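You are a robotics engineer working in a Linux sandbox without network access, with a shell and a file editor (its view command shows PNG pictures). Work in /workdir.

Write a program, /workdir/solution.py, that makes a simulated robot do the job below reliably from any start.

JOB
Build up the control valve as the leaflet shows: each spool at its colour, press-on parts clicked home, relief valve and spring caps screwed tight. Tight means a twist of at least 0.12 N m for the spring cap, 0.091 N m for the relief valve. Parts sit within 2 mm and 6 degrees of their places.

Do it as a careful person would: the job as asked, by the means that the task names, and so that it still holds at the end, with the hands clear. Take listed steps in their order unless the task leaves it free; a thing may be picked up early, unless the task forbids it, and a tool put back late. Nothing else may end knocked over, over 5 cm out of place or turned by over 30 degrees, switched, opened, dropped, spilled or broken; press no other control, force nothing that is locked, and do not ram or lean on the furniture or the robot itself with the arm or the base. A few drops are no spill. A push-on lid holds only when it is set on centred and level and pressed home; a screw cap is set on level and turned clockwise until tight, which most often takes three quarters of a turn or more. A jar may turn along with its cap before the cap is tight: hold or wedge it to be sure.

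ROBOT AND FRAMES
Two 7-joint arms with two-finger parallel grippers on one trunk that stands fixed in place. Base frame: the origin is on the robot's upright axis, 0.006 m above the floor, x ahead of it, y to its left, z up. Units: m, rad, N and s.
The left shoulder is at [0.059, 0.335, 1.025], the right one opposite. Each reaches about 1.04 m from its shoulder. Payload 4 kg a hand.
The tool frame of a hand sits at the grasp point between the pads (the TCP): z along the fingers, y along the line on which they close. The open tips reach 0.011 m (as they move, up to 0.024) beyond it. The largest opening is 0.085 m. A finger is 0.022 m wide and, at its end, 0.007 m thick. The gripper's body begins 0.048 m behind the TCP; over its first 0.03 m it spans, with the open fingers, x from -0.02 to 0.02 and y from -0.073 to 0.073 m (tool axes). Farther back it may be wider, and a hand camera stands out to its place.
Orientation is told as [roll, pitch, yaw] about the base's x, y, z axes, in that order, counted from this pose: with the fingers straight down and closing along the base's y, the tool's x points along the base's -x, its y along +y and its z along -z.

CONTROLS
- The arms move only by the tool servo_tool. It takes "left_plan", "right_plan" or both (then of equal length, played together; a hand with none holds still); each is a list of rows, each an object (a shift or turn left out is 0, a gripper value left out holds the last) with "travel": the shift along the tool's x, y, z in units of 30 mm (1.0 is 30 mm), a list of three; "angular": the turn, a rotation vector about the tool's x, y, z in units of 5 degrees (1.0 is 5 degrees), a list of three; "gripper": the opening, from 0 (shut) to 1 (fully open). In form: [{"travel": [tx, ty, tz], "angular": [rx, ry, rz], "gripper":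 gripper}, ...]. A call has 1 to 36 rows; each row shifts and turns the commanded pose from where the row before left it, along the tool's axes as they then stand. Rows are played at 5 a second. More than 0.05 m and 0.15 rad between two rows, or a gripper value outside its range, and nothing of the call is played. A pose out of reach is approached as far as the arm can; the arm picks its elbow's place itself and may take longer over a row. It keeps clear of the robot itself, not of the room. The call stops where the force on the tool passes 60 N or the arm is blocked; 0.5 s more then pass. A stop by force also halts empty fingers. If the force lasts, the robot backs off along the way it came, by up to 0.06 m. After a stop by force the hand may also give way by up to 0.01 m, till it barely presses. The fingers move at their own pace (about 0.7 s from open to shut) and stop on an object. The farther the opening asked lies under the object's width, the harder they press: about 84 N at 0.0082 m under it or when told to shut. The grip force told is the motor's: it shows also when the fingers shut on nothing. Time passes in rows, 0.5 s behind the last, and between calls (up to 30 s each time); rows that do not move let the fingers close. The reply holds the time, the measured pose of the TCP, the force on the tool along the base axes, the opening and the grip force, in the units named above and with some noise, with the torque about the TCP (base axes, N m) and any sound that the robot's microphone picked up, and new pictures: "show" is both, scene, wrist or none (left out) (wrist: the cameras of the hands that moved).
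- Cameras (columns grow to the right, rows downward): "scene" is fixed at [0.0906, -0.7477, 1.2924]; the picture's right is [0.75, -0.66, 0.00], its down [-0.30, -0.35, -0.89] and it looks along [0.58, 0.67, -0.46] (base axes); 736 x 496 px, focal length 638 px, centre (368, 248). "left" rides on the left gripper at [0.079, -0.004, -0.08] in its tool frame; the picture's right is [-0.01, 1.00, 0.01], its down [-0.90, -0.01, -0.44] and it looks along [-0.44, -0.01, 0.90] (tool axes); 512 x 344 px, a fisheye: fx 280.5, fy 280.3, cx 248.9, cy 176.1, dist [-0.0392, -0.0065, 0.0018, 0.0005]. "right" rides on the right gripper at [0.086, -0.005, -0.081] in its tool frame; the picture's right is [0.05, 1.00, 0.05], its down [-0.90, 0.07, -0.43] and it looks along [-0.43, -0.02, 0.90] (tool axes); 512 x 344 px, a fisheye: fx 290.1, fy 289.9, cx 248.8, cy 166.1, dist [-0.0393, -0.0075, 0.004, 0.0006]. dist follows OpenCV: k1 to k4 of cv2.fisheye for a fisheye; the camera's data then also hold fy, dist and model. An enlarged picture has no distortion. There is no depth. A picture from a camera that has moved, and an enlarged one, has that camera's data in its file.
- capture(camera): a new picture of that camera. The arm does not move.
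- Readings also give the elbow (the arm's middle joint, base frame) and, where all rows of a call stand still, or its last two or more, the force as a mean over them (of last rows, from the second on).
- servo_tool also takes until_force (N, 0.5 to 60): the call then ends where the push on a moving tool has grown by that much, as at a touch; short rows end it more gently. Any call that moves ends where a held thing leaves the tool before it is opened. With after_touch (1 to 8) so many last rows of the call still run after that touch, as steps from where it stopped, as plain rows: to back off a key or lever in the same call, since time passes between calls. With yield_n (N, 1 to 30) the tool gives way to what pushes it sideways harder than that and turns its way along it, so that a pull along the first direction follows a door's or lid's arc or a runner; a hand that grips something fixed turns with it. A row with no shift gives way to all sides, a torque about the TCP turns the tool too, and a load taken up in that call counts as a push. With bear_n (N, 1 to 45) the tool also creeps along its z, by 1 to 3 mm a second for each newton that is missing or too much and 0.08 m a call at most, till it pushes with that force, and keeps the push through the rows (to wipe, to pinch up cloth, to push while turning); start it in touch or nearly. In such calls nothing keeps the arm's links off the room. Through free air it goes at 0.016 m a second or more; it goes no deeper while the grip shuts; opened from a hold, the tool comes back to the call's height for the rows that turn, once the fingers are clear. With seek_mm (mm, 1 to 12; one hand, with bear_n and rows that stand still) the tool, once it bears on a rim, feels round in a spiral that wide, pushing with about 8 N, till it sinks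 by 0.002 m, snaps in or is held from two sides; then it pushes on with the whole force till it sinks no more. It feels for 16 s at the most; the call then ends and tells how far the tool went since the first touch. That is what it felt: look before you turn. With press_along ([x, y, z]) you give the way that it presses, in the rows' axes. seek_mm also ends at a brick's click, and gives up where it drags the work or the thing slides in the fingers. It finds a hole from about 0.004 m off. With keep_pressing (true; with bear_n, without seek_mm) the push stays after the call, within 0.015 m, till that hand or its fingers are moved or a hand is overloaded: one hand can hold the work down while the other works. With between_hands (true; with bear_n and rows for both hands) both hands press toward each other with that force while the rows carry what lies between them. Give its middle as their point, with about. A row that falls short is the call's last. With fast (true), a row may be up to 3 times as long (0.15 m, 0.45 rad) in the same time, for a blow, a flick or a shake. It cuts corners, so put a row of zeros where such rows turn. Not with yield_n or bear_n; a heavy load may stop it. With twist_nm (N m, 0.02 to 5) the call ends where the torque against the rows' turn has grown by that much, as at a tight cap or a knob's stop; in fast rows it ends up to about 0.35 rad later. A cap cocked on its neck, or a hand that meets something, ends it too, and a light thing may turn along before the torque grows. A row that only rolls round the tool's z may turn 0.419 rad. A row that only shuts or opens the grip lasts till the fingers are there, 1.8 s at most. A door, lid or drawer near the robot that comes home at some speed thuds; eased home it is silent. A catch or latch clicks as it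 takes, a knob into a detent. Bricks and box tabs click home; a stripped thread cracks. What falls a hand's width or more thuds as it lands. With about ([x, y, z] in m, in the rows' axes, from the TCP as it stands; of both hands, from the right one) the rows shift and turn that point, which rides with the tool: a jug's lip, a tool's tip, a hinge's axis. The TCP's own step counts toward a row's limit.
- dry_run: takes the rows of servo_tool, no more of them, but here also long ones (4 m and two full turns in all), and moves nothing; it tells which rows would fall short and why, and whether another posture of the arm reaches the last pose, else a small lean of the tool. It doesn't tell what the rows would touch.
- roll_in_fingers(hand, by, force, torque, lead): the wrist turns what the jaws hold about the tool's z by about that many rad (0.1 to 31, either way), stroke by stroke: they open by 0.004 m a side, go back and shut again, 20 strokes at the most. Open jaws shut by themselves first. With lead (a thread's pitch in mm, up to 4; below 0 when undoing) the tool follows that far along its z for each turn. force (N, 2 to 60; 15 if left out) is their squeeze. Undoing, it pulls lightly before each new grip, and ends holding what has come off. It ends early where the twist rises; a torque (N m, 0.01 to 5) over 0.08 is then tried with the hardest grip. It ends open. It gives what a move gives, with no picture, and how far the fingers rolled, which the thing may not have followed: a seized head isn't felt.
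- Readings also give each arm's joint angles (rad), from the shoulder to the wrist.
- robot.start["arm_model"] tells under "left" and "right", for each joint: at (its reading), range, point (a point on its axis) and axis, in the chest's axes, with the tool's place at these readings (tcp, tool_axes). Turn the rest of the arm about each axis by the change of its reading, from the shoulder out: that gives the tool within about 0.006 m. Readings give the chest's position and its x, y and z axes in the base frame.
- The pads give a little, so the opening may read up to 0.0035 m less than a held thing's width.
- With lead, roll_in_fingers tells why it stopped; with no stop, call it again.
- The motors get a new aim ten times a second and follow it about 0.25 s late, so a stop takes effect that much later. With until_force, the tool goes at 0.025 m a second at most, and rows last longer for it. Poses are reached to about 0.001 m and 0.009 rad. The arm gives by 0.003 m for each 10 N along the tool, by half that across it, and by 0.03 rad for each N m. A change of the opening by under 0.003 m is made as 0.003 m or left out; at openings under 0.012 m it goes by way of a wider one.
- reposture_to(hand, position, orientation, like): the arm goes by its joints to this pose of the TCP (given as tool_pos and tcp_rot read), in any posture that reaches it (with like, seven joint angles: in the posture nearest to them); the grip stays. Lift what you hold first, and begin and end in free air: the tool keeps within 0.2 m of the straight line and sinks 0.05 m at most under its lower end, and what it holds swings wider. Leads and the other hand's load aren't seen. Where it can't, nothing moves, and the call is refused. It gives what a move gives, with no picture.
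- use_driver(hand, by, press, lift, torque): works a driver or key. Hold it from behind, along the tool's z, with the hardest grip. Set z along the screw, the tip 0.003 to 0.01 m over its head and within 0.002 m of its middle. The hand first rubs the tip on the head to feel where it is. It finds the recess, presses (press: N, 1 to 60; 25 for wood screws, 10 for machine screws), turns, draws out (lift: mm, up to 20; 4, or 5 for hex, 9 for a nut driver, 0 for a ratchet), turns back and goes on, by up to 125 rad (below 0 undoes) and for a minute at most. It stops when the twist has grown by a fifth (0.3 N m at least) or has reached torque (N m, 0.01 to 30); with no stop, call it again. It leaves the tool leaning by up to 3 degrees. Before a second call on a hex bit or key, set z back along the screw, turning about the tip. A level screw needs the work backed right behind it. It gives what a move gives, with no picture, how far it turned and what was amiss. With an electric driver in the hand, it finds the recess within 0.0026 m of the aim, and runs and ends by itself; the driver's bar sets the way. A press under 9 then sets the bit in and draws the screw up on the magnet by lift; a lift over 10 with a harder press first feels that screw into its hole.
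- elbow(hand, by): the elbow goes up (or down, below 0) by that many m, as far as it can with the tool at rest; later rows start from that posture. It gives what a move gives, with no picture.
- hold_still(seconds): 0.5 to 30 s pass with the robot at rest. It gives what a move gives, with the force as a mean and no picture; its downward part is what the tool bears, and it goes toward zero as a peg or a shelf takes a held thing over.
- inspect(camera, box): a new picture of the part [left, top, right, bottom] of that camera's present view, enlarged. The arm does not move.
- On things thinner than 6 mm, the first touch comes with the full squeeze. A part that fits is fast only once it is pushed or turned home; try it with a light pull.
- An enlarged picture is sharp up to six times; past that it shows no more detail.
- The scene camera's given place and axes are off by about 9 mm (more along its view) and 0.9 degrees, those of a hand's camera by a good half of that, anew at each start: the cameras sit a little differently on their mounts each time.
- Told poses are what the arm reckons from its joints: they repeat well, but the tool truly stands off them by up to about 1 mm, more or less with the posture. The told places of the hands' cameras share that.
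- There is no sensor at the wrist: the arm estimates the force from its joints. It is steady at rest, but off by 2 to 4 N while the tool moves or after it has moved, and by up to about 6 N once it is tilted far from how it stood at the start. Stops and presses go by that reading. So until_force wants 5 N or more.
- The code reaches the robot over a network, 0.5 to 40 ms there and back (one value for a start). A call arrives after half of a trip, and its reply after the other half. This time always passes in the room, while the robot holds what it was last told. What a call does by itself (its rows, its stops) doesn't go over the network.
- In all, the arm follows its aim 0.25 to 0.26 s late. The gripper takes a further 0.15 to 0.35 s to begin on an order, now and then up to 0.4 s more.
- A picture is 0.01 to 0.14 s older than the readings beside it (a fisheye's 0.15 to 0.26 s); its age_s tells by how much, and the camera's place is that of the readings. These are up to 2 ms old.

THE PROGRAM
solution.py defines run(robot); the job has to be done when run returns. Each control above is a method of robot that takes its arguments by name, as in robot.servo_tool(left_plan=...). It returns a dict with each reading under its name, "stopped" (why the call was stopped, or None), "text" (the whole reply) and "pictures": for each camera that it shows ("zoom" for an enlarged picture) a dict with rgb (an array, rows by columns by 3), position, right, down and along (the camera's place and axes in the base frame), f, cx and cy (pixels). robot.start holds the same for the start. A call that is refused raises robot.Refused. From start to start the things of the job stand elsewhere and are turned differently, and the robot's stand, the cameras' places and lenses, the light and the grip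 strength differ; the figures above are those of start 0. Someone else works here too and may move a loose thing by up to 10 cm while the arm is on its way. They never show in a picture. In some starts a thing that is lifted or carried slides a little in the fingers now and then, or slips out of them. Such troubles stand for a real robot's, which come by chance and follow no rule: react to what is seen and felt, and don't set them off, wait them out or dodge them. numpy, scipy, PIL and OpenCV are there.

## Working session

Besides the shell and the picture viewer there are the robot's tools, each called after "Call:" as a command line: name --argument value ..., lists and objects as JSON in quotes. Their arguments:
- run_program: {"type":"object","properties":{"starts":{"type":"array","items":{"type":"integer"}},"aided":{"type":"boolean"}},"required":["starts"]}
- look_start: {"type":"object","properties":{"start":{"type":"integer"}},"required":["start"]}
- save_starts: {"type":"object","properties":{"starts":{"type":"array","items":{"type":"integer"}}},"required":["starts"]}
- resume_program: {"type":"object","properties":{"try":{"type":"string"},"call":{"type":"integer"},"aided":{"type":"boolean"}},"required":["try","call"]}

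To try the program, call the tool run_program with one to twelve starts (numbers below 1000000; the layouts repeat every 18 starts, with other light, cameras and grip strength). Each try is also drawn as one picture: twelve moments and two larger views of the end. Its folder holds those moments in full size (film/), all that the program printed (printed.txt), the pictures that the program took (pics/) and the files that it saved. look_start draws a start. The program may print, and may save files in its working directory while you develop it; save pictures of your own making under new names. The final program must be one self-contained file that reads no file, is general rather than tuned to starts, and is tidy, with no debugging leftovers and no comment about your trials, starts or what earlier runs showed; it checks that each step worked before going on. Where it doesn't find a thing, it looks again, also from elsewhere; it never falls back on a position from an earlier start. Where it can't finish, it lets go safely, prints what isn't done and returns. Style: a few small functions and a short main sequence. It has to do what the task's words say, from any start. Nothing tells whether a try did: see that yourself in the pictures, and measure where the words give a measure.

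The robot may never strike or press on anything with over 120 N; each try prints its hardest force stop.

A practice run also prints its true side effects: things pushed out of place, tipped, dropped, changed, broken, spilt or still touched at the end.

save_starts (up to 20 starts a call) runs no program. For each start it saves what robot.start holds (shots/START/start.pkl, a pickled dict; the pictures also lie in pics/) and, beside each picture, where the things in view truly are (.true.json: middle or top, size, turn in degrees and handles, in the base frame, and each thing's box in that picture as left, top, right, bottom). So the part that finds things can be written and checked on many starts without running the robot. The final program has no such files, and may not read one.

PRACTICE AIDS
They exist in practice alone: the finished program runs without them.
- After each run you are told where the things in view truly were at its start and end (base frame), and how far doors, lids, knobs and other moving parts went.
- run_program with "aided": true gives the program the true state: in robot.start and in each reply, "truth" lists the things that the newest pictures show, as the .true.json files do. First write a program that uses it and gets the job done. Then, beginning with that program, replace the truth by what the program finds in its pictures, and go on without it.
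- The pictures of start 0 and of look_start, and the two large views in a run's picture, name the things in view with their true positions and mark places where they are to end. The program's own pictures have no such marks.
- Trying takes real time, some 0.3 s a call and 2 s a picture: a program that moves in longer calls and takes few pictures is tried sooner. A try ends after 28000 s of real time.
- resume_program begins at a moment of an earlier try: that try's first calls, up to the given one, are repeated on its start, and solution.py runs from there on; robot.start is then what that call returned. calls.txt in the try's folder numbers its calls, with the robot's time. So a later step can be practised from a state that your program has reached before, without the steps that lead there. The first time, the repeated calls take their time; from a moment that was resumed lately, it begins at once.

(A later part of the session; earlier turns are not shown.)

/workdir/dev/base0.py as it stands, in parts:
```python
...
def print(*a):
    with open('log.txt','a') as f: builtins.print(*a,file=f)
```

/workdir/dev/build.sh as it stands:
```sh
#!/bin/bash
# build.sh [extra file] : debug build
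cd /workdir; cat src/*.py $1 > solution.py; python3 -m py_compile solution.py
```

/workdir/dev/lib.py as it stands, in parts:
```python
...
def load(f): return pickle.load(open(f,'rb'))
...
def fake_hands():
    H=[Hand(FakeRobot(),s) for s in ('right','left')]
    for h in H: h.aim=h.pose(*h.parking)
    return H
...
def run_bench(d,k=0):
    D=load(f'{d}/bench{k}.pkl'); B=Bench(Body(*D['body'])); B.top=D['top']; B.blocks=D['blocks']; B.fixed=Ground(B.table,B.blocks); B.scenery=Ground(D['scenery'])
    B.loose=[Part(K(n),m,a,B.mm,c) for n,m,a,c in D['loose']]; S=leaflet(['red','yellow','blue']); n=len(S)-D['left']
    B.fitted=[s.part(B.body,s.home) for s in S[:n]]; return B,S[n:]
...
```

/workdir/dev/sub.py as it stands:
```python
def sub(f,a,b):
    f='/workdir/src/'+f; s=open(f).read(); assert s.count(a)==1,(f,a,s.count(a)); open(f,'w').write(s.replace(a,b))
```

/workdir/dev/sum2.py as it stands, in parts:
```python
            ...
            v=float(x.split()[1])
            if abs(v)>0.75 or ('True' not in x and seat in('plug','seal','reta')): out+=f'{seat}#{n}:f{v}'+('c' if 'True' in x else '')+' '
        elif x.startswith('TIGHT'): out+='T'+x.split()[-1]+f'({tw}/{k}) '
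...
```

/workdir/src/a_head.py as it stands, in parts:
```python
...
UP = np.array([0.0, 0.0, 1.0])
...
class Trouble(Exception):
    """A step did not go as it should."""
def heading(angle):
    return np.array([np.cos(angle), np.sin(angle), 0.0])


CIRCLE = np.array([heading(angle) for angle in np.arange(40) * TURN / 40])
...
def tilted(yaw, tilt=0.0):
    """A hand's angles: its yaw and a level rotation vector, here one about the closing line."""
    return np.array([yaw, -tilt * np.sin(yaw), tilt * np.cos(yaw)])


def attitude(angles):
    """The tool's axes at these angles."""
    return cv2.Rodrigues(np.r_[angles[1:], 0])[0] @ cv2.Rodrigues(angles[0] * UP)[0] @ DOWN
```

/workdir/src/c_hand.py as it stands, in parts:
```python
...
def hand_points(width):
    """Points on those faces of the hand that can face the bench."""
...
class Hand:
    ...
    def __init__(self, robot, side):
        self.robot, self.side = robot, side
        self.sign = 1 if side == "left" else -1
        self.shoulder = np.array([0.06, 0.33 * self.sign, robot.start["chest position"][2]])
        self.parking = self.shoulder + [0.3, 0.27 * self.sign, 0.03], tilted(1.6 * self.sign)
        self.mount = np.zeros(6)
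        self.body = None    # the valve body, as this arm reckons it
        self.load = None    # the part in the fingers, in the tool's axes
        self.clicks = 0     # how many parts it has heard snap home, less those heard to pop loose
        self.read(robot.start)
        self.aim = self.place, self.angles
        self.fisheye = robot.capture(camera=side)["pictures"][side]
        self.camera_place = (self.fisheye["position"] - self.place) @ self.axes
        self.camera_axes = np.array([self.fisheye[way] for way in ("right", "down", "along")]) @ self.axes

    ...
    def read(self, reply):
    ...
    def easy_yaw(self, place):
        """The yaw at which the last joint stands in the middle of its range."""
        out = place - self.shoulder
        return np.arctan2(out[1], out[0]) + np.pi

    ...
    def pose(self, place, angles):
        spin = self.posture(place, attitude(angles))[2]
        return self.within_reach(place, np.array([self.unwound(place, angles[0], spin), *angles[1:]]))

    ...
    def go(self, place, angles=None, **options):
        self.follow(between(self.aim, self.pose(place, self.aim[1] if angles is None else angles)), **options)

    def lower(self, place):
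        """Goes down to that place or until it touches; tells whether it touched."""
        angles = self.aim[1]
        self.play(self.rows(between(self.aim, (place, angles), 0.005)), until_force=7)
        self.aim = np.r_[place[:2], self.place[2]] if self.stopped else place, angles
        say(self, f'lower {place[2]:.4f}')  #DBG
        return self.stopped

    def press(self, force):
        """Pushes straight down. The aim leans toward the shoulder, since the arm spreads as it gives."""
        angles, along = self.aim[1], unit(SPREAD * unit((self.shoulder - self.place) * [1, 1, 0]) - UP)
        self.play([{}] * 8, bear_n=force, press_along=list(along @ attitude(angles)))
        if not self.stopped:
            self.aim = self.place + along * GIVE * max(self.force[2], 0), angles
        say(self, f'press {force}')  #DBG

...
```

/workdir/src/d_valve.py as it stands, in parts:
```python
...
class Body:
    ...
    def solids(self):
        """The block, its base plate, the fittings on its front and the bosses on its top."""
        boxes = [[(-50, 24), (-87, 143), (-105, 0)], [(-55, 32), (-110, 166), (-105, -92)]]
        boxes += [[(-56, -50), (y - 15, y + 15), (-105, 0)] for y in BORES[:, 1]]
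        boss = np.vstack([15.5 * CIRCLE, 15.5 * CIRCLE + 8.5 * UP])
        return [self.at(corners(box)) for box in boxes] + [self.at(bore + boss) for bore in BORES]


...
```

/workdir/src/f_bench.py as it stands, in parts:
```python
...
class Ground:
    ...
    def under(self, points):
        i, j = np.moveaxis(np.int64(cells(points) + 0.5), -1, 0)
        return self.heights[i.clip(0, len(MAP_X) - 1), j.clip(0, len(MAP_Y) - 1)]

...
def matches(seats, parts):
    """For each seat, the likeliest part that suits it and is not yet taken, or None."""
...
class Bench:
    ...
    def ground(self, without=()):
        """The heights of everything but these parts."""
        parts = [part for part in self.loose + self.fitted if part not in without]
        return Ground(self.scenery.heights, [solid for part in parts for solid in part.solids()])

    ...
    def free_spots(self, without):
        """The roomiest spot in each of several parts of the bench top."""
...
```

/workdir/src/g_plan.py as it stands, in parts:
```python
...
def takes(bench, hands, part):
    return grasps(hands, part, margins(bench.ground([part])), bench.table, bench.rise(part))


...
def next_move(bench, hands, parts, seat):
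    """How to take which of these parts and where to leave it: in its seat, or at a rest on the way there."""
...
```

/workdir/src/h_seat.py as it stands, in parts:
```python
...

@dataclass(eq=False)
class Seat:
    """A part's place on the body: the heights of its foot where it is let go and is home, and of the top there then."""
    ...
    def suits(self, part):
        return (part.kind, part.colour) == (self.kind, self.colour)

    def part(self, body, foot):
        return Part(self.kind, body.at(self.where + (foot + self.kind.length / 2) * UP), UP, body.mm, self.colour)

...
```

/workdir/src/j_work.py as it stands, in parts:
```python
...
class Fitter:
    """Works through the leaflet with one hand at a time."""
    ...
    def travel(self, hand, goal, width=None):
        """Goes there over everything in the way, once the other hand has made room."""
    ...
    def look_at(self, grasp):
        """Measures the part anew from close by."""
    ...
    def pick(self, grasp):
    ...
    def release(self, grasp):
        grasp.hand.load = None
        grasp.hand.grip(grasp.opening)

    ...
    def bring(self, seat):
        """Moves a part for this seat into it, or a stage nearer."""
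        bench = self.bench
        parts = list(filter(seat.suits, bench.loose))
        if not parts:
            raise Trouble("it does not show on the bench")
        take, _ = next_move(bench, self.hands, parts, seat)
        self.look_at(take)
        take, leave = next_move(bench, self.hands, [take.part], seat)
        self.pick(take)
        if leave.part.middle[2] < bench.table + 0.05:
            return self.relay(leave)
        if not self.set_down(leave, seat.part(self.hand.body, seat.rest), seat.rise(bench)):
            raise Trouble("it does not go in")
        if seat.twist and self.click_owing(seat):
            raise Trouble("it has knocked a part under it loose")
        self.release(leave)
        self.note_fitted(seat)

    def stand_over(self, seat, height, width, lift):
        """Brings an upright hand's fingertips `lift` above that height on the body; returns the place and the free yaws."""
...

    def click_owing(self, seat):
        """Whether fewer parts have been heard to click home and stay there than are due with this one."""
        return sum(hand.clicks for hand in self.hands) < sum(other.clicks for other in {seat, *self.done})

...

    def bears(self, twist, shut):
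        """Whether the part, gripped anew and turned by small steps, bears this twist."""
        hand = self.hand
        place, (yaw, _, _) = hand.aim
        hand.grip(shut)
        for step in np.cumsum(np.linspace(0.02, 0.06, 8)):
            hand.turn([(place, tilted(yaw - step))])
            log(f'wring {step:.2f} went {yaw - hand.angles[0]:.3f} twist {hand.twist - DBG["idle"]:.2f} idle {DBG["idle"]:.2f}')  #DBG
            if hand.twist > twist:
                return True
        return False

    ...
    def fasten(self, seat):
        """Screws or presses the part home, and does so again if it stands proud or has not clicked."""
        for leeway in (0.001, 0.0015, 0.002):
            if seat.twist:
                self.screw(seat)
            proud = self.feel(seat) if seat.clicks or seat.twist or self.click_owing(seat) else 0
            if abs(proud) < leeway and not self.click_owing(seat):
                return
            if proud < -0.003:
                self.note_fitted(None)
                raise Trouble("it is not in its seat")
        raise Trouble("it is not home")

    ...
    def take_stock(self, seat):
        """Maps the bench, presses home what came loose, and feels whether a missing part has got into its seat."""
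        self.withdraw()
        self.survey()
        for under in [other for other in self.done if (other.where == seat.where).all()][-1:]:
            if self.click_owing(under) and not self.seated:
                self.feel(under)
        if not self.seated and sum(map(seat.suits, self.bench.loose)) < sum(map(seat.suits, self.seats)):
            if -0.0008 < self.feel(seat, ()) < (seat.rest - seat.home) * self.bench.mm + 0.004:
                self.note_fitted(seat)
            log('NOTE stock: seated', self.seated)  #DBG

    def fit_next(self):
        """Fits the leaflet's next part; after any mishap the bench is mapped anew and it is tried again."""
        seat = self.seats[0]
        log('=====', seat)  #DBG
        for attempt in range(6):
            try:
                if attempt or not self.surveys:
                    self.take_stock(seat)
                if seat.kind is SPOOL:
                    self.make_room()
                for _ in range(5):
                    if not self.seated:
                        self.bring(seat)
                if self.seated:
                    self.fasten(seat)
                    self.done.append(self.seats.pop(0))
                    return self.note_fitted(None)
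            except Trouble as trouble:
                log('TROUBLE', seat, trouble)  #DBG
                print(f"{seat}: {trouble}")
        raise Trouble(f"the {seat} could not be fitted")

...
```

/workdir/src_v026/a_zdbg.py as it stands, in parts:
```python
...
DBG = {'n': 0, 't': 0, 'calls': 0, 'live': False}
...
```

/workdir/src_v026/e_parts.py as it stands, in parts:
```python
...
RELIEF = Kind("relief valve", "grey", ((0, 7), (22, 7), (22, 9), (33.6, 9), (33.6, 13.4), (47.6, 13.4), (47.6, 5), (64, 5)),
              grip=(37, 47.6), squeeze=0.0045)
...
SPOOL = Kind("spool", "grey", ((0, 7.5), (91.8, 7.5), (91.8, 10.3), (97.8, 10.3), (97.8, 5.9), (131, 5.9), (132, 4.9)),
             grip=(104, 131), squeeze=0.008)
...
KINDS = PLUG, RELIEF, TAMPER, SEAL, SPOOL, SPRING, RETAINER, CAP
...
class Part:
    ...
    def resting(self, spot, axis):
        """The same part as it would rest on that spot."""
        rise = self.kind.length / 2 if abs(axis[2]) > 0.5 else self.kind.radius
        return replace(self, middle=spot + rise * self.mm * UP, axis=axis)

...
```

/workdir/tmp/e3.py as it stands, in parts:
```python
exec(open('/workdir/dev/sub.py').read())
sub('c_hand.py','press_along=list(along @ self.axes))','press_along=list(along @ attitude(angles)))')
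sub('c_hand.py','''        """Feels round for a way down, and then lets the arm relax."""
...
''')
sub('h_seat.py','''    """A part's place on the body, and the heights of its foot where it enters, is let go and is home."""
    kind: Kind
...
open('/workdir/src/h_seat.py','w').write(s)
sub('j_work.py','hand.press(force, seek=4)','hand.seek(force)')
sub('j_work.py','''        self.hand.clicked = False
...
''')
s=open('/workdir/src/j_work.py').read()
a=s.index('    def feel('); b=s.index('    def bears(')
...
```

```bash
cd /workdir; cat > tmp/e4.py <<'EOF'
exec(open('/workdir/dev/sub.py').read())
s=open('/workdir/src/j_work.py').read()
a=s.index('    def click_owing('); b=s.index('    def bears(')
s=s[:a]+'''    def clicks(self):
        return sum(hand.clicks for hand in self.hands)

    def feel(self, seat, clicks=0):
        """Touches the top and presses with rising force till so many clicks are heard; tells how far it stands proud."""
        place, _ = self.stand_over(seat, seat.top, 0, 0.015)
        hand, above = self.hand, self.hand.aim
        hand.lower(place - 0.006 * UP)
        for force in (15, 25, 35, 45):
            if self.clicks() < clicks and hand.place[2] > place[2] - 0.003:
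                hand.press(force)
        proud = hand.place[2] - place[2]
        hand.go(*above, settle=False)
        log(f'felt {proud * 1000:.1f} clicked', self.clicks() == clicks)  #DBG
        return proud

'''+s[b:]
open('/workdir/src/j_work.py','w').write(s)
sub('j_work.py','if seat.twist and self.click_owing(seat):','if seat.twist and self.clicks() < 0:')
sub('j_work.py','''            proud = self.feel(seat) if seat.clicks or seat.twist or self.click_owing(seat) else 0
            if abs(proud) < leeway and not self.click_owing(seat):
                return
''','''            proud = self.feel(seat, seat.clicks) if seat.clicks or seat.twist or self.clicks() < 0 else 0
            if abs(proud) < leeway and self.clicks() >= seat.clicks:
                return
''')
sub('j_work.py','''        for under in [other for other in self.done if (other.where == seat.where).all()][-1:]:
            if self.click_owing(under) and not self.seated:
                self.feel(under)
''','''        under = [other for other in self.done if (other.where == seat.where).all()]
        if not self.seated and under and self.clicks() < 0:
            self.feel(under[-1])
''')
sub('j_work.py','''        log('=====', seat)  #DBG
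''','''        log('=====', seat)  #DBG
        for hand in self.hands:
            hand.clicks = 0
''')
sub('c_hand.py','# how many parts it has heard snap home, less those heard to pop loose','# how often in this step it has heard a part snap home, less how often one pop loose')
sub('h_seat.py','@dataclass(eq=False)\nclass Seat','@dataclass\nclass Seat')
EOF
python3 tmp/e4.py; dev/build.sh; sed -i "s/ or ('True' not in x and seat in('plug','seal','reta'))/ or 'True' not in x/" dev/sum2.py; cat > tmp/t21.py <<'EOF'
# planner robustness: parts moved to random places incl. right against body / rack
exec(open('/workdir/dev/lib.py').read())
log=lambda *a:None
rng=np.random.default_rng(int(sys.argv[1])); H=fake_hands(); runs=sorted(glob.glob('/workdir/runs/02[68]_*')); fails=0; n=0; t0=time.time()
while time.time()-t0<float(sys.argv[2]):
    d=runs[rng.integers(len(runs))]; B,S=run_bench(d); k=rng.integers(len(S)); seat=S[k]
    B.fitted=[s.part(B.body,s.home) for s in S[:k]]; B.loose=list(filter(None,matches(S[k:],B.loose)))
    if seat.kind in (SPOOL,RELIEF): continue
    p=[p for p in B.loose if seat.suits(p)][0]; g=B.ground([p]); 
    for _ in range(300):
        q=p.resting(np.r_[p.middle[:2]+rng.uniform(-.1,.1,2),B.table],UP if p.axis[2]>0.5 else heading(rng.uniform(0,7)))
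        P=np.vstack(q.solids())
        if np.linalg.norm(q.middle-p.middle)<0.1 and g.under(P).max()<B.table+0.002 and g.under(q.middle+CIRCLE*(0.03+p.kind.radius*p.mm)).max()>B.table+0.002: break
    else: continue
    p.middle,p.axis=q.middle,q.axis; n+=1
    try: next_move(B,H,[p],seat)
    except Trouble:
        fails+=1; print(d[-7:],seat,k,(Rotation.from_euler('z',-B.body.yaw).apply(p.middle-B.body.origin)/B.mm).round()[:2],p.middle[:2].round(2),len(takes(B,H,p)),'near h',round((g.under(q.middle+CIRCLE*(0.03+p.kind.radius*p.mm)).max()-B.table)/B.mm))
print(fails,n)
EOF
python3 tmp/t21.py 1 150 & python3 tmp/t21.py 2 150; wait
```

```text
0 78
start55 port plug 0 [ 47. 180.] [0.7  0.09] 0 near h 136
start15 seal 6 [169. -96.] [ 0.8  -0.26] 8 near h 68
2 73
```

Call:
save_starts --starts '[59,62,71]'

```text
shots/59: start.pkl, pics/000_scene.true.json, pics/000_right.true.json, pics/000_left.true.json
shots/62: start.pkl, pics/000_scene.true.json, pics/000_right.true.json, pics/000_left.true.json
shots/71: start.pkl, pics/000_scene.true.json, pics/000_right.true.json, pics/000_left.true.json
```

```bash
cd /workdir; K=$(python3 -c "
import pickle
print([pickle.load(open(f'shots/{s}/start.pkl','rb'))['pictures']['scene']['position'] for s in (59,62,71)])" | sed 's/array//g'); echo $K; cat > tmp/x_drop.py <<EOF


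PLAIN = $K
_bring = Fitter.bring
def bring(self, seat):
    pos = np.array(DBG['robot'].start['pictures']['scene']['position'])
    if 'drops' not in DBG:
        rng = DBG['rng'] = np.random.default_rng(int(abs(pos * [1, 7, 31]).sum() * 1e4))
        DBG['drops'] = [] if any(np.allclose(pos, p, atol=1e-5) for p in PLAIN) else [KINDS[i] for i in rng.permutation(7)[:3]]
    if seat.kind not in DBG['drops']:
        return _bring(self, seat)
    DBG['drops'].remove(seat.kind); rng = DBG['rng']; bench = self.bench
    take, _ = next_move(bench, self.hands, list(filter(seat.suits, bench.loose)), seat)
    self.look_at(take); take, _ = next_move(bench, self.hands, [take.part], seat); self.pick(take)
    hand = take.hand; spots = list(bench.free_spots([])); spot = spots[(2 if hand.side == 'right' else 3) + 2 * (seat.kind in (SPOOL, RELIEF))]
    angles = tilted(hand.easy_yaw(spot) + rng.choice([-1, 1]) * rng.uniform(0.9, 1.7), 0.95); axes = attitude(angles)
    low = min((np.vstack([hand_points(round(hand.width, 3))] + hand.load.solids()) @ axes.T)[:, 2])
    self.travel(hand, hand.pose(spot - axes @ hand.load.middle * [1, 1, 0] + (0.008 - low) * UP, angles))
    self.release(take); hand.go(hand.aim[0] + 0.08 * UP)
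    raise Trouble("TEST let go")
Fitter.bring = bring
EOF
dev/build.sh tmp/x_drop.py
```

```text
[([0.0499, 0.823 , 1.2733]), ([ 0.1621, -0.8298, 1.1074]), ([ 0.1797, -0.8204, 1.3107])]
```

Call:
run_program --starts '[59,62,71,72,75,81,85,86,87,88]' --aided true

```text
start 59: the program ran to its end; ended at 1333 s after 595 calls; force stops 0; side effects: none; picture: runs/032_start59/film.png
truly, at the start (base frame, m): blue-collared spool middle [0.65, 0.54, 0.819], turned 30.0 degrees; centring spring middle [0.543, 0.458, 0.762], turned -91.0 degrees; yellow-collared spool middle [0.658, 0.491, 0.819], turned 167.0 degrees; centring spring middle [0.613, -0.156, 0.762], turned -160.0 degrees; red-collared spool middle [0.667, 0.441, 0.819], turned -113.0 degrees; centring spring middle [0.606, -0.237, 0.762], turned 62.0 degrees; port plug middle [0.565, 0.17, 0.761], turned 41.0 degrees; port plug middle [0.558, -0.191, 0.761], turned 9.0 degrees; relief valve middle [0.675, 0.392, 0.823], turned 137.0 degrees; tamper cap middle [0.753, 0.18, 0.759], turned 92.0 degrees; spool seal middle [0.572, -0.085, 0.754], turned -89.0 degrees; spool seal middle [0.69, 0.187, 0.754], turned -87.0 degrees; spool seal middle [0.422, 0.361, 0.754], turned 83.0 degrees; spring retainer middle [0.515, -0.069, 0.755], turned -87.0 degrees; spring retainer middle [0.693, 0.309, 0.755], turned 30.0 degrees; spring retainer middle [0.723, -0.251, 0.755], turned -38.0 degrees
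truly, at the end (base frame, m): blue-collared spool middle [0.637, 0.14, 0.839], turned 32.0 degrees; centring spring middle [0.655, 0.025, 0.884], turned -91.0 degrees; yellow-collared spool middle [0.646, 0.082, 0.839], turned 167.0 degrees; centring spring middle [0.645, 0.082, 0.884], turned -159.0 degrees; red-collared spool middle [0.655, 0.025, 0.839], turned -128.0 degrees; centring spring middle [0.636, 0.14, 0.884], turned 23.0 degrees; port plug middle [0.599, 0.163, 0.858], turned 71.0 degrees; port plug middle [0.618, 0.048, 0.858], turned -51.0 degrees; relief valve middle [0.628, 0.197, 0.853], turned 114.0 degrees; tamper cap middle [0.628, 0.197, 0.879], turned 92.0 degrees; spool seal middle [0.655, 0.025, 0.86], turned -90.0 degrees; spool seal middle [0.646, 0.082, 0.86], turned 117.0 degrees; spring retainer middle [0.655, 0.025, 0.903], turned -42.0 degrees; spring retainer middle [0.646, 0.082, 0.903], turned 30.0 degrees; spring retainer middle [0.636, 0.14, 0.903], turned -35.0 degrees; spring cap middle [0.655, 0.025, 0.885], turned 122.0 degrees
spring cap: the right arm was stopped on its way
The valve is built up.

start 62: the program ran to its end; ended at 1329 s after 611 calls; force stops 0; side effects: none; picture: runs/032_start62/film.png
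truly, at the start (base frame, m): red-collared spool middle [0.629, 0.214, 0.807], turned -123.0 degrees; centring spring middle [0.431, -0.318, 0.747], turned -177.0 degrees; yellow-collared spool middle [0.667, 0.311, 0.807], turned -39.0 degrees; centring spring middle [0.545, 0.075, 0.747], turned 122.0 degrees; blue-collared spool middle [0.648, 0.263, 0.807], turned -117.0 degrees; centring spring middle [0.497, -0.449, 0.747], turned 167.0 degrees; port plug middle [0.526, 0.174, 0.746], turned 83.0 degrees; port plug middle [0.491, -0.352, 0.746], turned 173.0 degrees; relief valve middle [0.61, 0.165, 0.811], turned -116.0 degrees; tamper cap middle [0.55, -0.047, 0.744], turned 73.0 degrees; spool seal middle [0.521, 0.221, 0.739], turned 71.0 degrees; spool seal middle [0.442, -0.18, 0.739], turned 23.0 degrees; spool seal middle [0.612, -0.246, 0.739], turned 73.0 degrees; spring retainer middle [0.474, -0.053, 0.74], turned -116.0 degrees; spring retainer middle [0.708, -0.105, 0.74], turned 150.0 degrees; spring retainer middle [0.484, 0.034, 0.74], turned -27.0 degrees
truly, at the end (base frame, m): red-collared spool middle [0.626, -0.043, 0.827], turned -123.0 degrees; centring spring middle [0.617, -0.103, 0.874], turned -177.0 degrees; yellow-collared spool middle [0.617, -0.103, 0.827], turned -35.0 degrees; centring spring middle [0.627, -0.043, 0.874], turned 93.0 degrees; blue-collared spool middle [0.608, -0.163, 0.827], turned -102.0 degrees; centring spring middle [0.608, -0.163, 0.874], turned 166.0 degrees; port plug middle [0.597, -0.008, 0.847], turned 82.0 degrees; port plug middle [0.578, -0.127, 0.847], turned 99.0 degrees; relief valve middle [0.635, 0.017, 0.842], turned -116.0 degrees; tamper cap middle [0.635, 0.017, 0.869], turned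 73.0 degrees; spool seal middle [0.617, -0.103, 0.849], turned 44.0 degrees; spool seal middle [0.608, -0.163, 0.849], turned 29.0 degrees; spring retainer middle [0.617, -0.103, 0.894], turned -116.0 degrees; spring retainer middle [0.608, -0.163, 0.894], turned -27.0 degrees; spring cap middle [0.626, -0.043, 0.876], turned 144.0 degrees; spring cap middle [0.608, -0.163, 0.876], turned 155.0 degrees
relief valve: it slipped out of the fingers
seal: the fingers did not close on it
The valve is built up.

start 71: the program ran to its end; ended at 1298 s after 583 calls; force stops 0; side effects: none; picture: runs/032_start71/film.png
truly, at the start (base frame, m): blue-collared spool middle [0.52, 0.263, 0.811], turned -179.0 degrees; centring spring middle [0.445, 0.095, 0.751], turned -16.0 degrees; yellow-collared spool middle [0.577, 0.174, 0.811], turned 64.0 degrees; centring spring middle [0.38, -0.266, 0.751], turned -158.0 degrees; red-collared spool middle [0.549, 0.219, 0.811], turned -106.0 degrees; centring spring middle [0.423, -0.181, 0.751], turned 94.0 degrees; port plug middle [0.53, 0.419, 0.75], turned 43.0 degrees; port plug middle [0.512, -0.369, 0.75], turned -174.0 degrees; relief valve middle [0.605, 0.129, 0.816], turned 36.0 degrees; tamper cap middle [0.372, 0.061, 0.748], turned -151.0 degrees; spool seal middle [0.454, 0.139, 0.743], turned -30.0 degrees; spool seal middle [0.523, -0.192, 0.743], turned -6.0 degrees; spool seal middle [0.423, -0.05, 0.743], turned -74.0 degrees; spring retainer middle [0.471, -0.458, 0.744], turned 149.0 degrees; spring retainer middle [0.753, -0.33, 0.744], turned -167.0 degrees; spring retainer middle [0.37, 0.187, 0.744], turned -136.0 degrees
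truly, at the end (base frame, m): blue-collared spool middle [0.548, 0.004, 0.832], turned -180.0 degrees; centring spring middle [0.554, -0.057, 0.879], turned -91.0 degrees; yellow-collared spool middle [0.554, -0.057, 0.832], turned 65.0 degrees; centring spring middle [0.548, 0.005, 0.879], turned -158.0 degrees; red-collared spool middle [0.559, -0.117, 0.832], turned -91.0 degrees; centring spring middle [0.559, -0.118, 0.879], turned 93.0 degrees; port plug middle [0.511, 0.032, 0.852], turned 42.0 degrees; port plug middle [0.522, -0.09, 0.852], turned 125.0 degrees; relief valve middle [0.543, 0.066, 0.846], turned -144.0 degrees; tamper cap middle [0.543, 0.066, 0.874], turned -150.0 degrees; spool seal middle [0.559, -0.118, 0.854], turned -33.0 degrees; spool seal middle [0.549, 0.005, 0.854], turned 21.0 degrees; spool seal middle [0.554, -0.056, 0.854], turned -38.0 degrees; spring retainer middle [0.554, -0.057, 0.899], turned 149.0 degrees; spring retainer middle [0.548, 0.004, 0.899], turned -167.0 degrees; spring retainer middle [0.559, -0.117, 0.899], turned -140.0 degrees
The valve is built up.

start 72: the program ran to its end; ended at 669 s after 268 calls; force stops 0; side effects: none; picture: runs/032_start72/film.png
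truly, at the start (base frame, m): red-collared spool middle [0.706, 0.294, 0.799], turned -15.0 degrees; centring spring middle [0.739, 0.437, 0.746], turned -70.0 degrees; yellow-collared spool middle [0.713, 0.248, 0.799], turned 125.0 degrees; centring spring middle [0.493, -0.138, 0.746], turned -48.0 degrees; blue-collared spool middle [0.699, 0.339, 0.799], turned -85.0 degrees; centring spring middle [0.465, 0.14, 0.746], turned -126.0 degrees; port plug middle [0.641, 0.121, 0.745], turned 74.0 degrees; port plug middle [0.592, -0.326, 0.745], turned -153.0 degrees; relief valve middle [0.72, 0.202, 0.803], turned 56.0 degrees; tamper cap middle [0.496, -0.232, 0.744], turned 143.0 degrees; spool seal middle [0.579, -0.419, 0.739], turned 175.0 degrees; spool seal middle [0.58, 0.002, 0.739], turned 6.0 degrees; spool seal middle [0.537, 0.305, 0.739], turned -39.0 degrees; spring retainer middle [0.551, 0.088, 0.74], turned -62.0 degrees; spring retainer middle [0.491, 0.001, 0.74], turned 93.0 degrees; spring cap middle [0.749, -0.23, 0.751], turned -41.0 degrees
truly, at the end (base frame, m): red-collared spool middle [0.706, 0.294, 0.799], turned -15.0 degrees; centring spring middle [0.739, 0.437, 0.746], turned -70.0 degrees; yellow-collared spool middle [0.713, 0.248, 0.799], turned 125.0 degrees; centring spring middle [0.493, -0.138, 0.746], turned -48.0 degrees; blue-collared spool middle [0.699, 0.339, 0.799], turned -85.0 degrees; centring spring middle [0.465, 0.14, 0.746], turned -126.0 degrees; port plug middle [0.635, -0.107, 0.835], turned -1.0 degrees; port plug middle [0.526, 0.11, 0.744], turned -75.0 degrees; relief valve middle [0.72, 0.202, 0.803], turned 56.0 degrees; tamper cap middle [0.496, -0.232, 0.744], turned 143.0 degrees; spool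 seal middle [0.579, -0.419, 0.739], turned 175.0 degrees; spool seal middle [0.58, 0.002, 0.739], turned 6.0 degrees; spool seal middle [0.537, 0.305, 0.739], turned -39.0 degrees; spring retainer middle [0.551, 0.088, 0.74], turned -62.0 degrees; spring retainer middle [0.491, 0.001, 0.74], turned 93.0 degrees; spring cap middle [0.749, -0.23, 0.751], turned -41.0 degrees
port plug: TEST let go
port plug: the fingers did not close on it
port plug: the fingers did not close on it
port plug: the fingers did not close on it
port plug: the fingers did not close on it
port plug: the fingers did not close on it
port plug: it slipped out of the fingers
Stopped: the port plug could not be fitted. Not done: port plug, relief valve, tamper cap, seal, seal, seal, blue spool, yellow spool, red spool, spring, spring, spring, retainer, retainer, retainer, spring cap, spring cap, spring cap.

start 75: the program ran to its end; ended at 1681 s after 719 calls; force stops 0; side effects: none; picture: runs/032_start75/film.png
truly, at the start (base frame, m): red-collared spool middle [0.733, 0.252, 0.821], turned 69.0 degrees; centring spring middle [0.637, 0.116, 0.763], turned 59.0 degrees; yellow-collared spool middle [0.758, 0.153, 0.821], turned -116.0 degrees; centring spring middle [0.536, -0.006, 0.763], turned 34.0 degrees; blue-collared spool middle [0.745, 0.202, 0.821], turned 150.0 degrees; centring spring middle [0.544, -0.418, 0.763], turned -175.0 degrees; port plug middle [0.543, -0.216, 0.761], turned -70.0 degrees; port plug middle [0.553, -0.081, 0.761], turned 37.0 degrees; relief valve middle [0.771, 0.104, 0.825], turned -35.0 degrees; tamper cap middle [0.558, -0.281, 0.76], turned 114.0 degrees; spool seal middle [0.726, -0.038, 0.755], turned -91.0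 degrees; spool seal middle [0.75, -0.073, 0.755], turned 128.0 degrees; spool seal middle [0.567, 0.196, 0.755], turned 60.0 degrees; spring retainer middle [0.527, -0.158, 0.756], turned 130.0 degrees; spring retainer middle [0.502, 0.26, 0.756], turned 29.0 degrees; spring cap middle [0.737, -0.27, 0.781], turned -135.0 degrees
truly, at the end (base frame, m): red-collared spool middle [0.657, -0.069, 0.84], turned 54.0 degrees; centring spring middle [0.656, -0.069, 0.886], turned 55.0 degrees; yellow-collared spool middle [0.652, -0.127, 0.84], turned -130.0 degrees; centring spring middle [0.652, -0.127, 0.886], turned 35.0 degrees; blue-collared spool middle [0.648, -0.186, 0.84], turned 52.0 degrees; centring spring middle [0.648, -0.186, 0.886], turned -177.0 degrees; port plug middle [0.626, -0.036, 0.86], turned -154.0 degrees; port plug middle [0.616, -0.154, 0.86], turned 21.0 degrees; relief valve middle [0.661, -0.01, 0.854], turned -8.0 degrees; tamper cap middle [0.661, -0.01, 0.881], turned 117.0 degrees; spool seal middle [0.648, -0.186, 0.861], turned 14.0 degrees; spring retainer middle [0.648, -0.186, 0.905], turned 100.0 degrees; spring retainer middle [0.652, -0.127, 0.905], turned 29.0 degrees; spring cap middle [0.652, -0.127, 0.887], turned 64.0 degrees; spring cap middle [0.657, -0.068, 0.887], turned 64.0 degrees; spring cap middle [0.648, -0.186, 0.887], turned 64.0 degrees
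port plug: TEST let go
port plug: the fingers did not close on it
relief valve: TEST let go
blue spool: TEST let go
The valve is built up.

start 81: the program ran to its end; ended at 1139 s after 514 calls; force stops 0; side effects: none; picture: runs/032_start81/film.png
truly, at the start (base frame, m): blue-collared spool middle [0.707, 0.202, 0.817], turned 79.0 degrees; centring spring middle [0.65, 0.369, 0.762], turned 19.0 degrees; yellow-collared spool middle [0.708, 0.154, 0.817], turned 47.0 degrees; centring spring middle [0.547, 0.252, 0.762], turned -120.0 degrees; red-collared spool middle [0.705, 0.25, 0.817], turned -24.0 degrees; centring spring middle [0.394, -0.162, 0.762], turned -22.0 degrees; port plug middle [0.62, -0.278, 0.76], turned 158.0 degrees; port plug middle [0.48, 0.213, 0.76], turned 5.0 degrees; relief valve middle [0.709, 0.106, 0.82], turned 85.0 degrees; tamper cap middle [0.477, 0.014, 0.759], turned 87.0 degrees; spool seal middle [0.465, -0.058, 0.754], turned 171.0 degrees; spool seal middle [0.582, -0.417, 0.754], turned 133.0 degrees; spool seal middle [0.451, 0.072, 0.754], turned -31.0 degrees; spring retainer middle [0.448, 0.175, 0.755], turned -160.0 degrees; spring retainer middle [0.538, 0.108, 0.755], turned -124.0 degrees; spring retainer middle [0.539, -0.209, 0.755], turned -165.0 degrees
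truly, at the end (base frame, m): blue-collared spool middle [0.612, 0.021, 0.835], turned 79.0 degrees; centring spring middle [0.596, -0.09, 0.878], turned 18.0 degrees; yellow-collared spool middle [0.604, -0.034, 0.835], turned 32.0 degrees; centring spring middle [0.604, -0.034, 0.878], turned -121.0 degrees; red-collared spool middle [0.595, -0.089, 0.835], turned -123.0 degrees; centring spring middle [0.566, -0.313, 0.757], turned -26.0 degrees; port plug middle [0.584, 0.054, 0.854], turned 98.0 degrees; port plug middle [0.568, -0.057, 0.854], turned -70.0 degrees; relief valve middle [0.62, 0.077, 0.848], turned -95.0 degrees; tamper cap middle [0.62, 0.077, 0.874], turned 72.0 degrees; spool seal middle [0.603, -0.034, 0.855], turned 127.0 degrees; spool seal middle [0.612, 0.021, 0.855], turned 166.0 degrees; spool seal middle [0.595, -0.089, 0.855], turned -16.0 degrees; spring retainer middle [0.448, 0.175, 0.755], turned -160.0 degrees; spring retainer middle [0.538, 0.108, 0.755], turned -124.0 degrees; spring retainer middle [0.539, -0.209, 0.755], turned -165.0 degrees
red spool: TEST let go
spring: TEST let go
spring: it is no longer where it was
spring: it is no longer where it was
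spring: it is no longer where it was
spring: it is no longer where it was
spring: it is no longer where it was
spring: it is no longer where it was
Stopped: the spring could not be fitted. Not done: spring, retainer, retainer, retainer, spring cap, spring cap, spring cap.

start 85: the program ran to its end; ended at 1407 s after 649 calls; force stops 0; side effects: none; picture: runs/032_start85/film.png
truly, at the start (base frame, m): blue-collared spool middle [0.472, 0.23, 0.813], turned 50.0 degrees; centring spring middle [0.39, 0.253, 0.754], turned -99.0 degrees; yellow-collared spool middle [0.476, 0.281, 0.813], turned -172.0 degrees; centring spring middle [0.467, -0.317, 0.754], turned -65.0 degrees; red-collared spool middle [0.481, 0.333, 0.813], turned -105.0 degrees; centring spring middle [0.517, -0.284, 0.754], turned 114.0 degrees; port plug middle [0.475, -0.25, 0.752], turned 86.0 degrees; port plug middle [0.369, -0.072, 0.752], turned -87.0 degrees; relief valve middle [0.467, 0.178, 0.817], turned -7.0 degrees; tamper cap middle [0.422, 0.085, 0.751], turned -78.0 degrees; spool seal middle [0.709, 0.358, 0.745], turned 83.0 degrees; spool seal middle [0.407, -0.139, 0.745], turned 103.0 degrees; spool seal middle [0.408, -0.435, 0.745], turned -11.0 degrees; spring retainer middle [0.671, -0.222, 0.747], turned -144.0 degrees; spring retainer middle [0.407, 0.042, 0.747], turned 87.0 degrees; spring retainer middle [0.53, -0.539, 0.747], turned 84.0 degrees
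truly, at the end (base frame, m): blue-collared spool middle [0.559, -0.057, 0.833], turned 50.0 degrees; centring spring middle [0.559, -0.056, 0.879], turned -99.0 degrees; yellow-collared spool middle [0.563, -0.117, 0.833], turned -170.0 degrees; centring spring middle [0.566, -0.177, 0.879], turned -67.0 degrees; red-collared spool middle [0.566, -0.177, 0.833], turned -85.0 degrees; centring spring middle [0.563, -0.117, 0.879], turned 114.0 degrees; port plug middle [0.53, -0.149, 0.853], turned 10.0 degrees; port plug middle [0.523, -0.029, 0.853], turned -48.0 degrees; relief valve middle [0.556, 0.003, 0.847], turned -147.0 degrees; tamper cap middle [0.556, 0.003, 0.874], turned -77.0 degrees; spool seal middle [0.559, -0.057, 0.854], turned 69.0 degrees; spool seal middle [0.563, -0.117, 0.854], turned 99.0 degrees; spool seal middle [0.566, -0.177, 0.854], turned -43.0 degrees; spring retainer middle [0.563, -0.117, 0.899], turned -145.0 degrees; spring retainer middle [0.559, -0.057, 0.899], turned 142.0 degrees; spring retainer middle [0.566, -0.177, 0.899], turned 84.0 degrees
relief valve: TEST let go
seal: the fingers did not close on it
retainer: TEST let go
The valve is built up.

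start 86: the program ran to its end; ended at 1582 s after 719 calls; force stops 0; side effects: none; picture: runs/032_start86/film.png
truly, at the start (base frame, m): blue-collared spool middle [0.647, 0.198, 0.801], turned 76.0 degrees; centring spring middle [0.426, -0.354, 0.746], turned 31.0 degrees; yellow-collared spool middle [0.649, 0.15, 0.801], turned -156.0 degrees; centring spring middle [0.458, -0.229, 0.746], turned 173.0 degrees; red-collared spool middle [0.65, 0.102, 0.801], turned 53.0 degrees; centring spring middle [0.422, -0.094, 0.746], turned -134.0 degrees; port plug middle [0.48, -0.018, 0.745], turned -97.0 degrees; port plug middle [0.479, -0.338, 0.745], turned -33.0 degrees; relief valve middle [0.651, 0.054, 0.805], turned 99.0 degrees; tamper cap middle [0.438, -0.443, 0.743], turned -29.0 degrees; spool seal middle [0.444, 0.251, 0.738], turned -158.0 degrees; spool seal middle [0.539, -0.474, 0.738], turned 173.0 degrees; spool seal middle [0.485, -0.179, 0.738], turned -104.0 degrees; spring retainer middle [0.533, 0.057, 0.739], turned -64.0 degrees; spring retainer middle [0.643, -0.501, 0.739], turned -126.0 degrees; spring retainer middle [0.415, -0.035, 0.739], turned -59.0 degrees
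truly, at the end (base frame, m): blue-collared spool middle [0.581, -0.134, 0.819], turned 128.0 degrees; centring spring middle [0.581, -0.19, 0.862], turned 32.0 degrees; yellow-collared spool middle [0.581, -0.19, 0.819], turned -141.0 degrees; centring spring middle [0.581, -0.134, 0.862], turned -119.0 degrees; red-collared spool middle [0.583, -0.245, 0.819], turned 139.0 degrees; centring spring middle [0.583, -0.245, 0.862], turned -148.0 degrees; port plug middle [0.551, -0.218, 0.838], turned 159.0 degrees; port plug middle [0.548, -0.107, 0.838], turned -124.0 degrees; relief valve middle [0.579, -0.078, 0.832], turned 45.0 degrees; tamper cap middle [0.579, -0.078, 0.857], turned -29.0 degrees; spool seal middle [0.582, -0.189, 0.839], turned -158.0 degrees; spool seal middle [0.583, -0.245, 0.839], turned 114.0 degrees; spool seal middle [0.581, -0.134, 0.839], turned -164.0 degrees; spring retainer middle [0.581, -0.134, 0.88], turned 45.0 degrees; spring retainer middle [0.581, -0.19, 0.88], turned -125.0 degrees; spring retainer middle [0.583, -0.245, 0.88], turned -74.0 degrees
port plug: the fingers did not close on it
relief valve: it slipped out of the fingers
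red spool: TEST let go
red spool: it slipped out of the fingers
retainer: TEST let go
The valve is built up.

start 87: the program crashed; ended at 1282 s after 585 calls; force stops 0; side effects: sv cap on the floor; the hand isn't clear of sv spring; picture: runs/032_start87/film.png
truly, at the start (base frame, m): blue-collared spool middle [0.645, 0.214, 0.807], turned 112.0 degrees; centring spring middle [0.621, -0.409, 0.749], turned 69.0 degrees; yellow-collared spool middle [0.645, 0.163, 0.807], turned 64.0 degrees; centring spring middle [0.571, 0.007, 0.749], turned -125.0 degrees; red-collared spool middle [0.645, 0.112, 0.807], turned -24.0 degrees; centring spring middle [0.655, -0.031, 0.749], turned 31.0 degrees; port plug middle [0.542, -0.053, 0.747], turned 39.0 degrees; port plug middle [0.487, -0.343, 0.747], turned 164.0 degrees; relief valve middle [0.644, 0.062, 0.811], turned 13.0 degrees; tamper cap middle [0.564, -0.425, 0.746], turned -10.0 degrees; spool seal middle [0.752, -0.26, 0.741], turned -62.0 degrees; spool seal middle [0.502, -0.491, 0.741], turned -83.0 degrees; spool seal middle [0.51, -0.288, 0.741], turned -124.0 degrees; spring retainer middle [0.616, -0.348, 0.742], turned 86.0 degrees; spring retainer middle [0.466, 0.027, 0.742], turned 158.0 degrees; spring retainer middle [0.71, 0.057, 0.742], turned 1.0 degrees
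truly, at the end (base frame, m): blue-collared spool middle [0.616, -0.123, 0.826], turned 127.0 degrees; centring spring middle [0.629, -0.241, 0.872], turned 69.0 degrees; yellow-collared spool middle [0.623, -0.181, 0.826], turned 64.0 degrees; centring spring middle [0.623, -0.181, 0.872], turned -141.0 degrees; red-collared spool middle [0.629, -0.24, 0.826], turned -80.0 degrees; centring spring middle [0.617, -0.123, 0.872], turned -30.0 degrees; port plug middle [0.58, -0.097, 0.846], turned 9.0 degrees; port plug middle [0.592, -0.215, 0.846], turned 89.0 degrees; relief valve middle [0.61, -0.064, 0.84], turned -15.0 degrees; tamper cap middle [0.61, -0.064, 0.867], turned -158.0 degrees; spool seal middle [0.616, -0.123, 0.847], turned -106.0 degrees; spool seal middle [0.629, -0.24, 0.847], turned 147.0 degrees; spool seal middle [0.623, -0.182, 0.847], turned -168.0 degrees; spring retainer middle [0.629, -0.24, 0.891], turned 87.0 degrees; spring retainer middle [0.623, -0.181, 0.891], turned 157.0 degrees; spring retainer middle [0.616, -0.123, 0.891], turned -30.0 degrees
tamper cap: TEST let go
seal: it slipped out of the fingers
seal: the right arm was stopped on its way
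red spool: TEST let go
spring cap: it is no longer where it was
Traceback (most recent call last):
  File "solution.py", line 1488, in run
    fitter.fit_next()
    ~~~~~~~~~~~~~~~^^
  File "solution.py", line 1457, in fit_next
    self.take_stock(seat)
    ~~~~~~~~~~~~~~~^^^^^^
  File "solution.py", line 1444, in take_stock
    if -0.0008 < self.feel(seat, ()) < (seat.rest - seat.home) * self.bench.mm + 0.004:
                 ~~~~~~~~~^^^^^^^^^^
  File "solution.py", line 1363, in feel
    if self.clicks() < clicks and hand.place[2] > place[2] - 0.003:
       ^^^^^^^^^^^^^^^^^^^^^^
TypeError: '<' not supported between instances of 'int' and 'tuple'

start 88: the program ran to its end; ended at 409 s after 197 calls; force stops 0; side effects: none; picture: runs/032_start88/film.png
truly, at the start (base frame, m): blue-collared spool middle [0.686, 0.253, 0.809], turned -177.0 degrees; centring spring middle [0.534, -0.24, 0.754], turned 162.0 degrees; yellow-collared spool middle [0.681, 0.157, 0.809], turned -18.0 degrees; centring spring middle [0.509, 0.062, 0.754], turned 162.0 degrees; red-collared spool middle [0.683, 0.205, 0.809], turned 166.0 degrees; centring spring middle [0.555, 0.326, 0.754], turned 69.0 degrees; port plug middle [0.62, -0.314, 0.753], turned 15.0 degrees; port plug middle [0.436, -0.466, 0.753], turned -164.0 degrees; relief valve middle [0.679, 0.109, 0.813], turned -44.0 degrees; tamper cap middle [0.558, -0.029, 0.752], turned 152.0 degrees; spool seal middle [0.623, -0.386, 0.747], turned -139.0 degrees; spool seal middle [0.684, -0.216, 0.747], turned -115.0 degrees; spool seal middle [0.723, -0.287, 0.747], turned -122.0 degrees; spring retainer middle [0.482, 0.185, 0.748], turned -107.0 degrees; spring retainer middle [0.533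, 0.147, 0.748], turned 69.0 degrees; spring retainer middle [0.496, -0.296, 0.748], turned 145.0 degrees
truly, at the end (base frame, m): blue-collared spool middle [0.686, 0.253, 0.809], turned -177.0 degrees; centring spring middle [0.534, -0.24, 0.754], turned 162.0 degrees; yellow-collared spool middle [0.681, 0.157, 0.809], turned -18.0 degrees; centring spring middle [0.509, 0.062, 0.754], turned 162.0 degrees; red-collared spool middle [0.683, 0.205, 0.809], turned 166.0 degrees; centring spring middle [0.555, 0.326, 0.754], turned 69.0 degrees; port plug middle [0.661, -0.493, 0.751], turned 76.0 degrees; port plug middle [0.599, -0.163, 0.846], turned 137.0 degrees; relief valve middle [0.679, 0.109, 0.813], turned -44.0 degrees; tamper cap middle [0.558, -0.029, 0.752], turned 152.0 degrees; spool seal middle [0.623, -0.386, 0.747], turned -139.0 degrees; spool seal middle [0.684, -0.216, 0.747], turned -115.0 degrees; spool seal middle [0.723, -0.287, 0.747], turned -122.0 degrees; spring retainer middle [0.482, 0.185, 0.748], turned -107.0 degrees; spring retainer middle [0.533, 0.147, 0.748], turned 69.0 degrees; spring retainer middle [0.496, -0.296, 0.748], turned 145.0 degrees
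port plug: TEST let go
port plug: the right arm was stopped on its way
port plug: the right arm was stopped on its way
port plug: the right arm was stopped on its way
port plug: the right arm was stopped on its way
port plug: the right arm was stopped on its way
port plug: the right arm was stopped on its way
Stopped: the port plug could not be fitted. Not done: port plug, relief valve, tamper cap, seal, seal, seal, red spool, yellow spool, blue spool, spring, spring, spring, retainer, retainer, retainer, spring cap, spring cap, spring cap.
```

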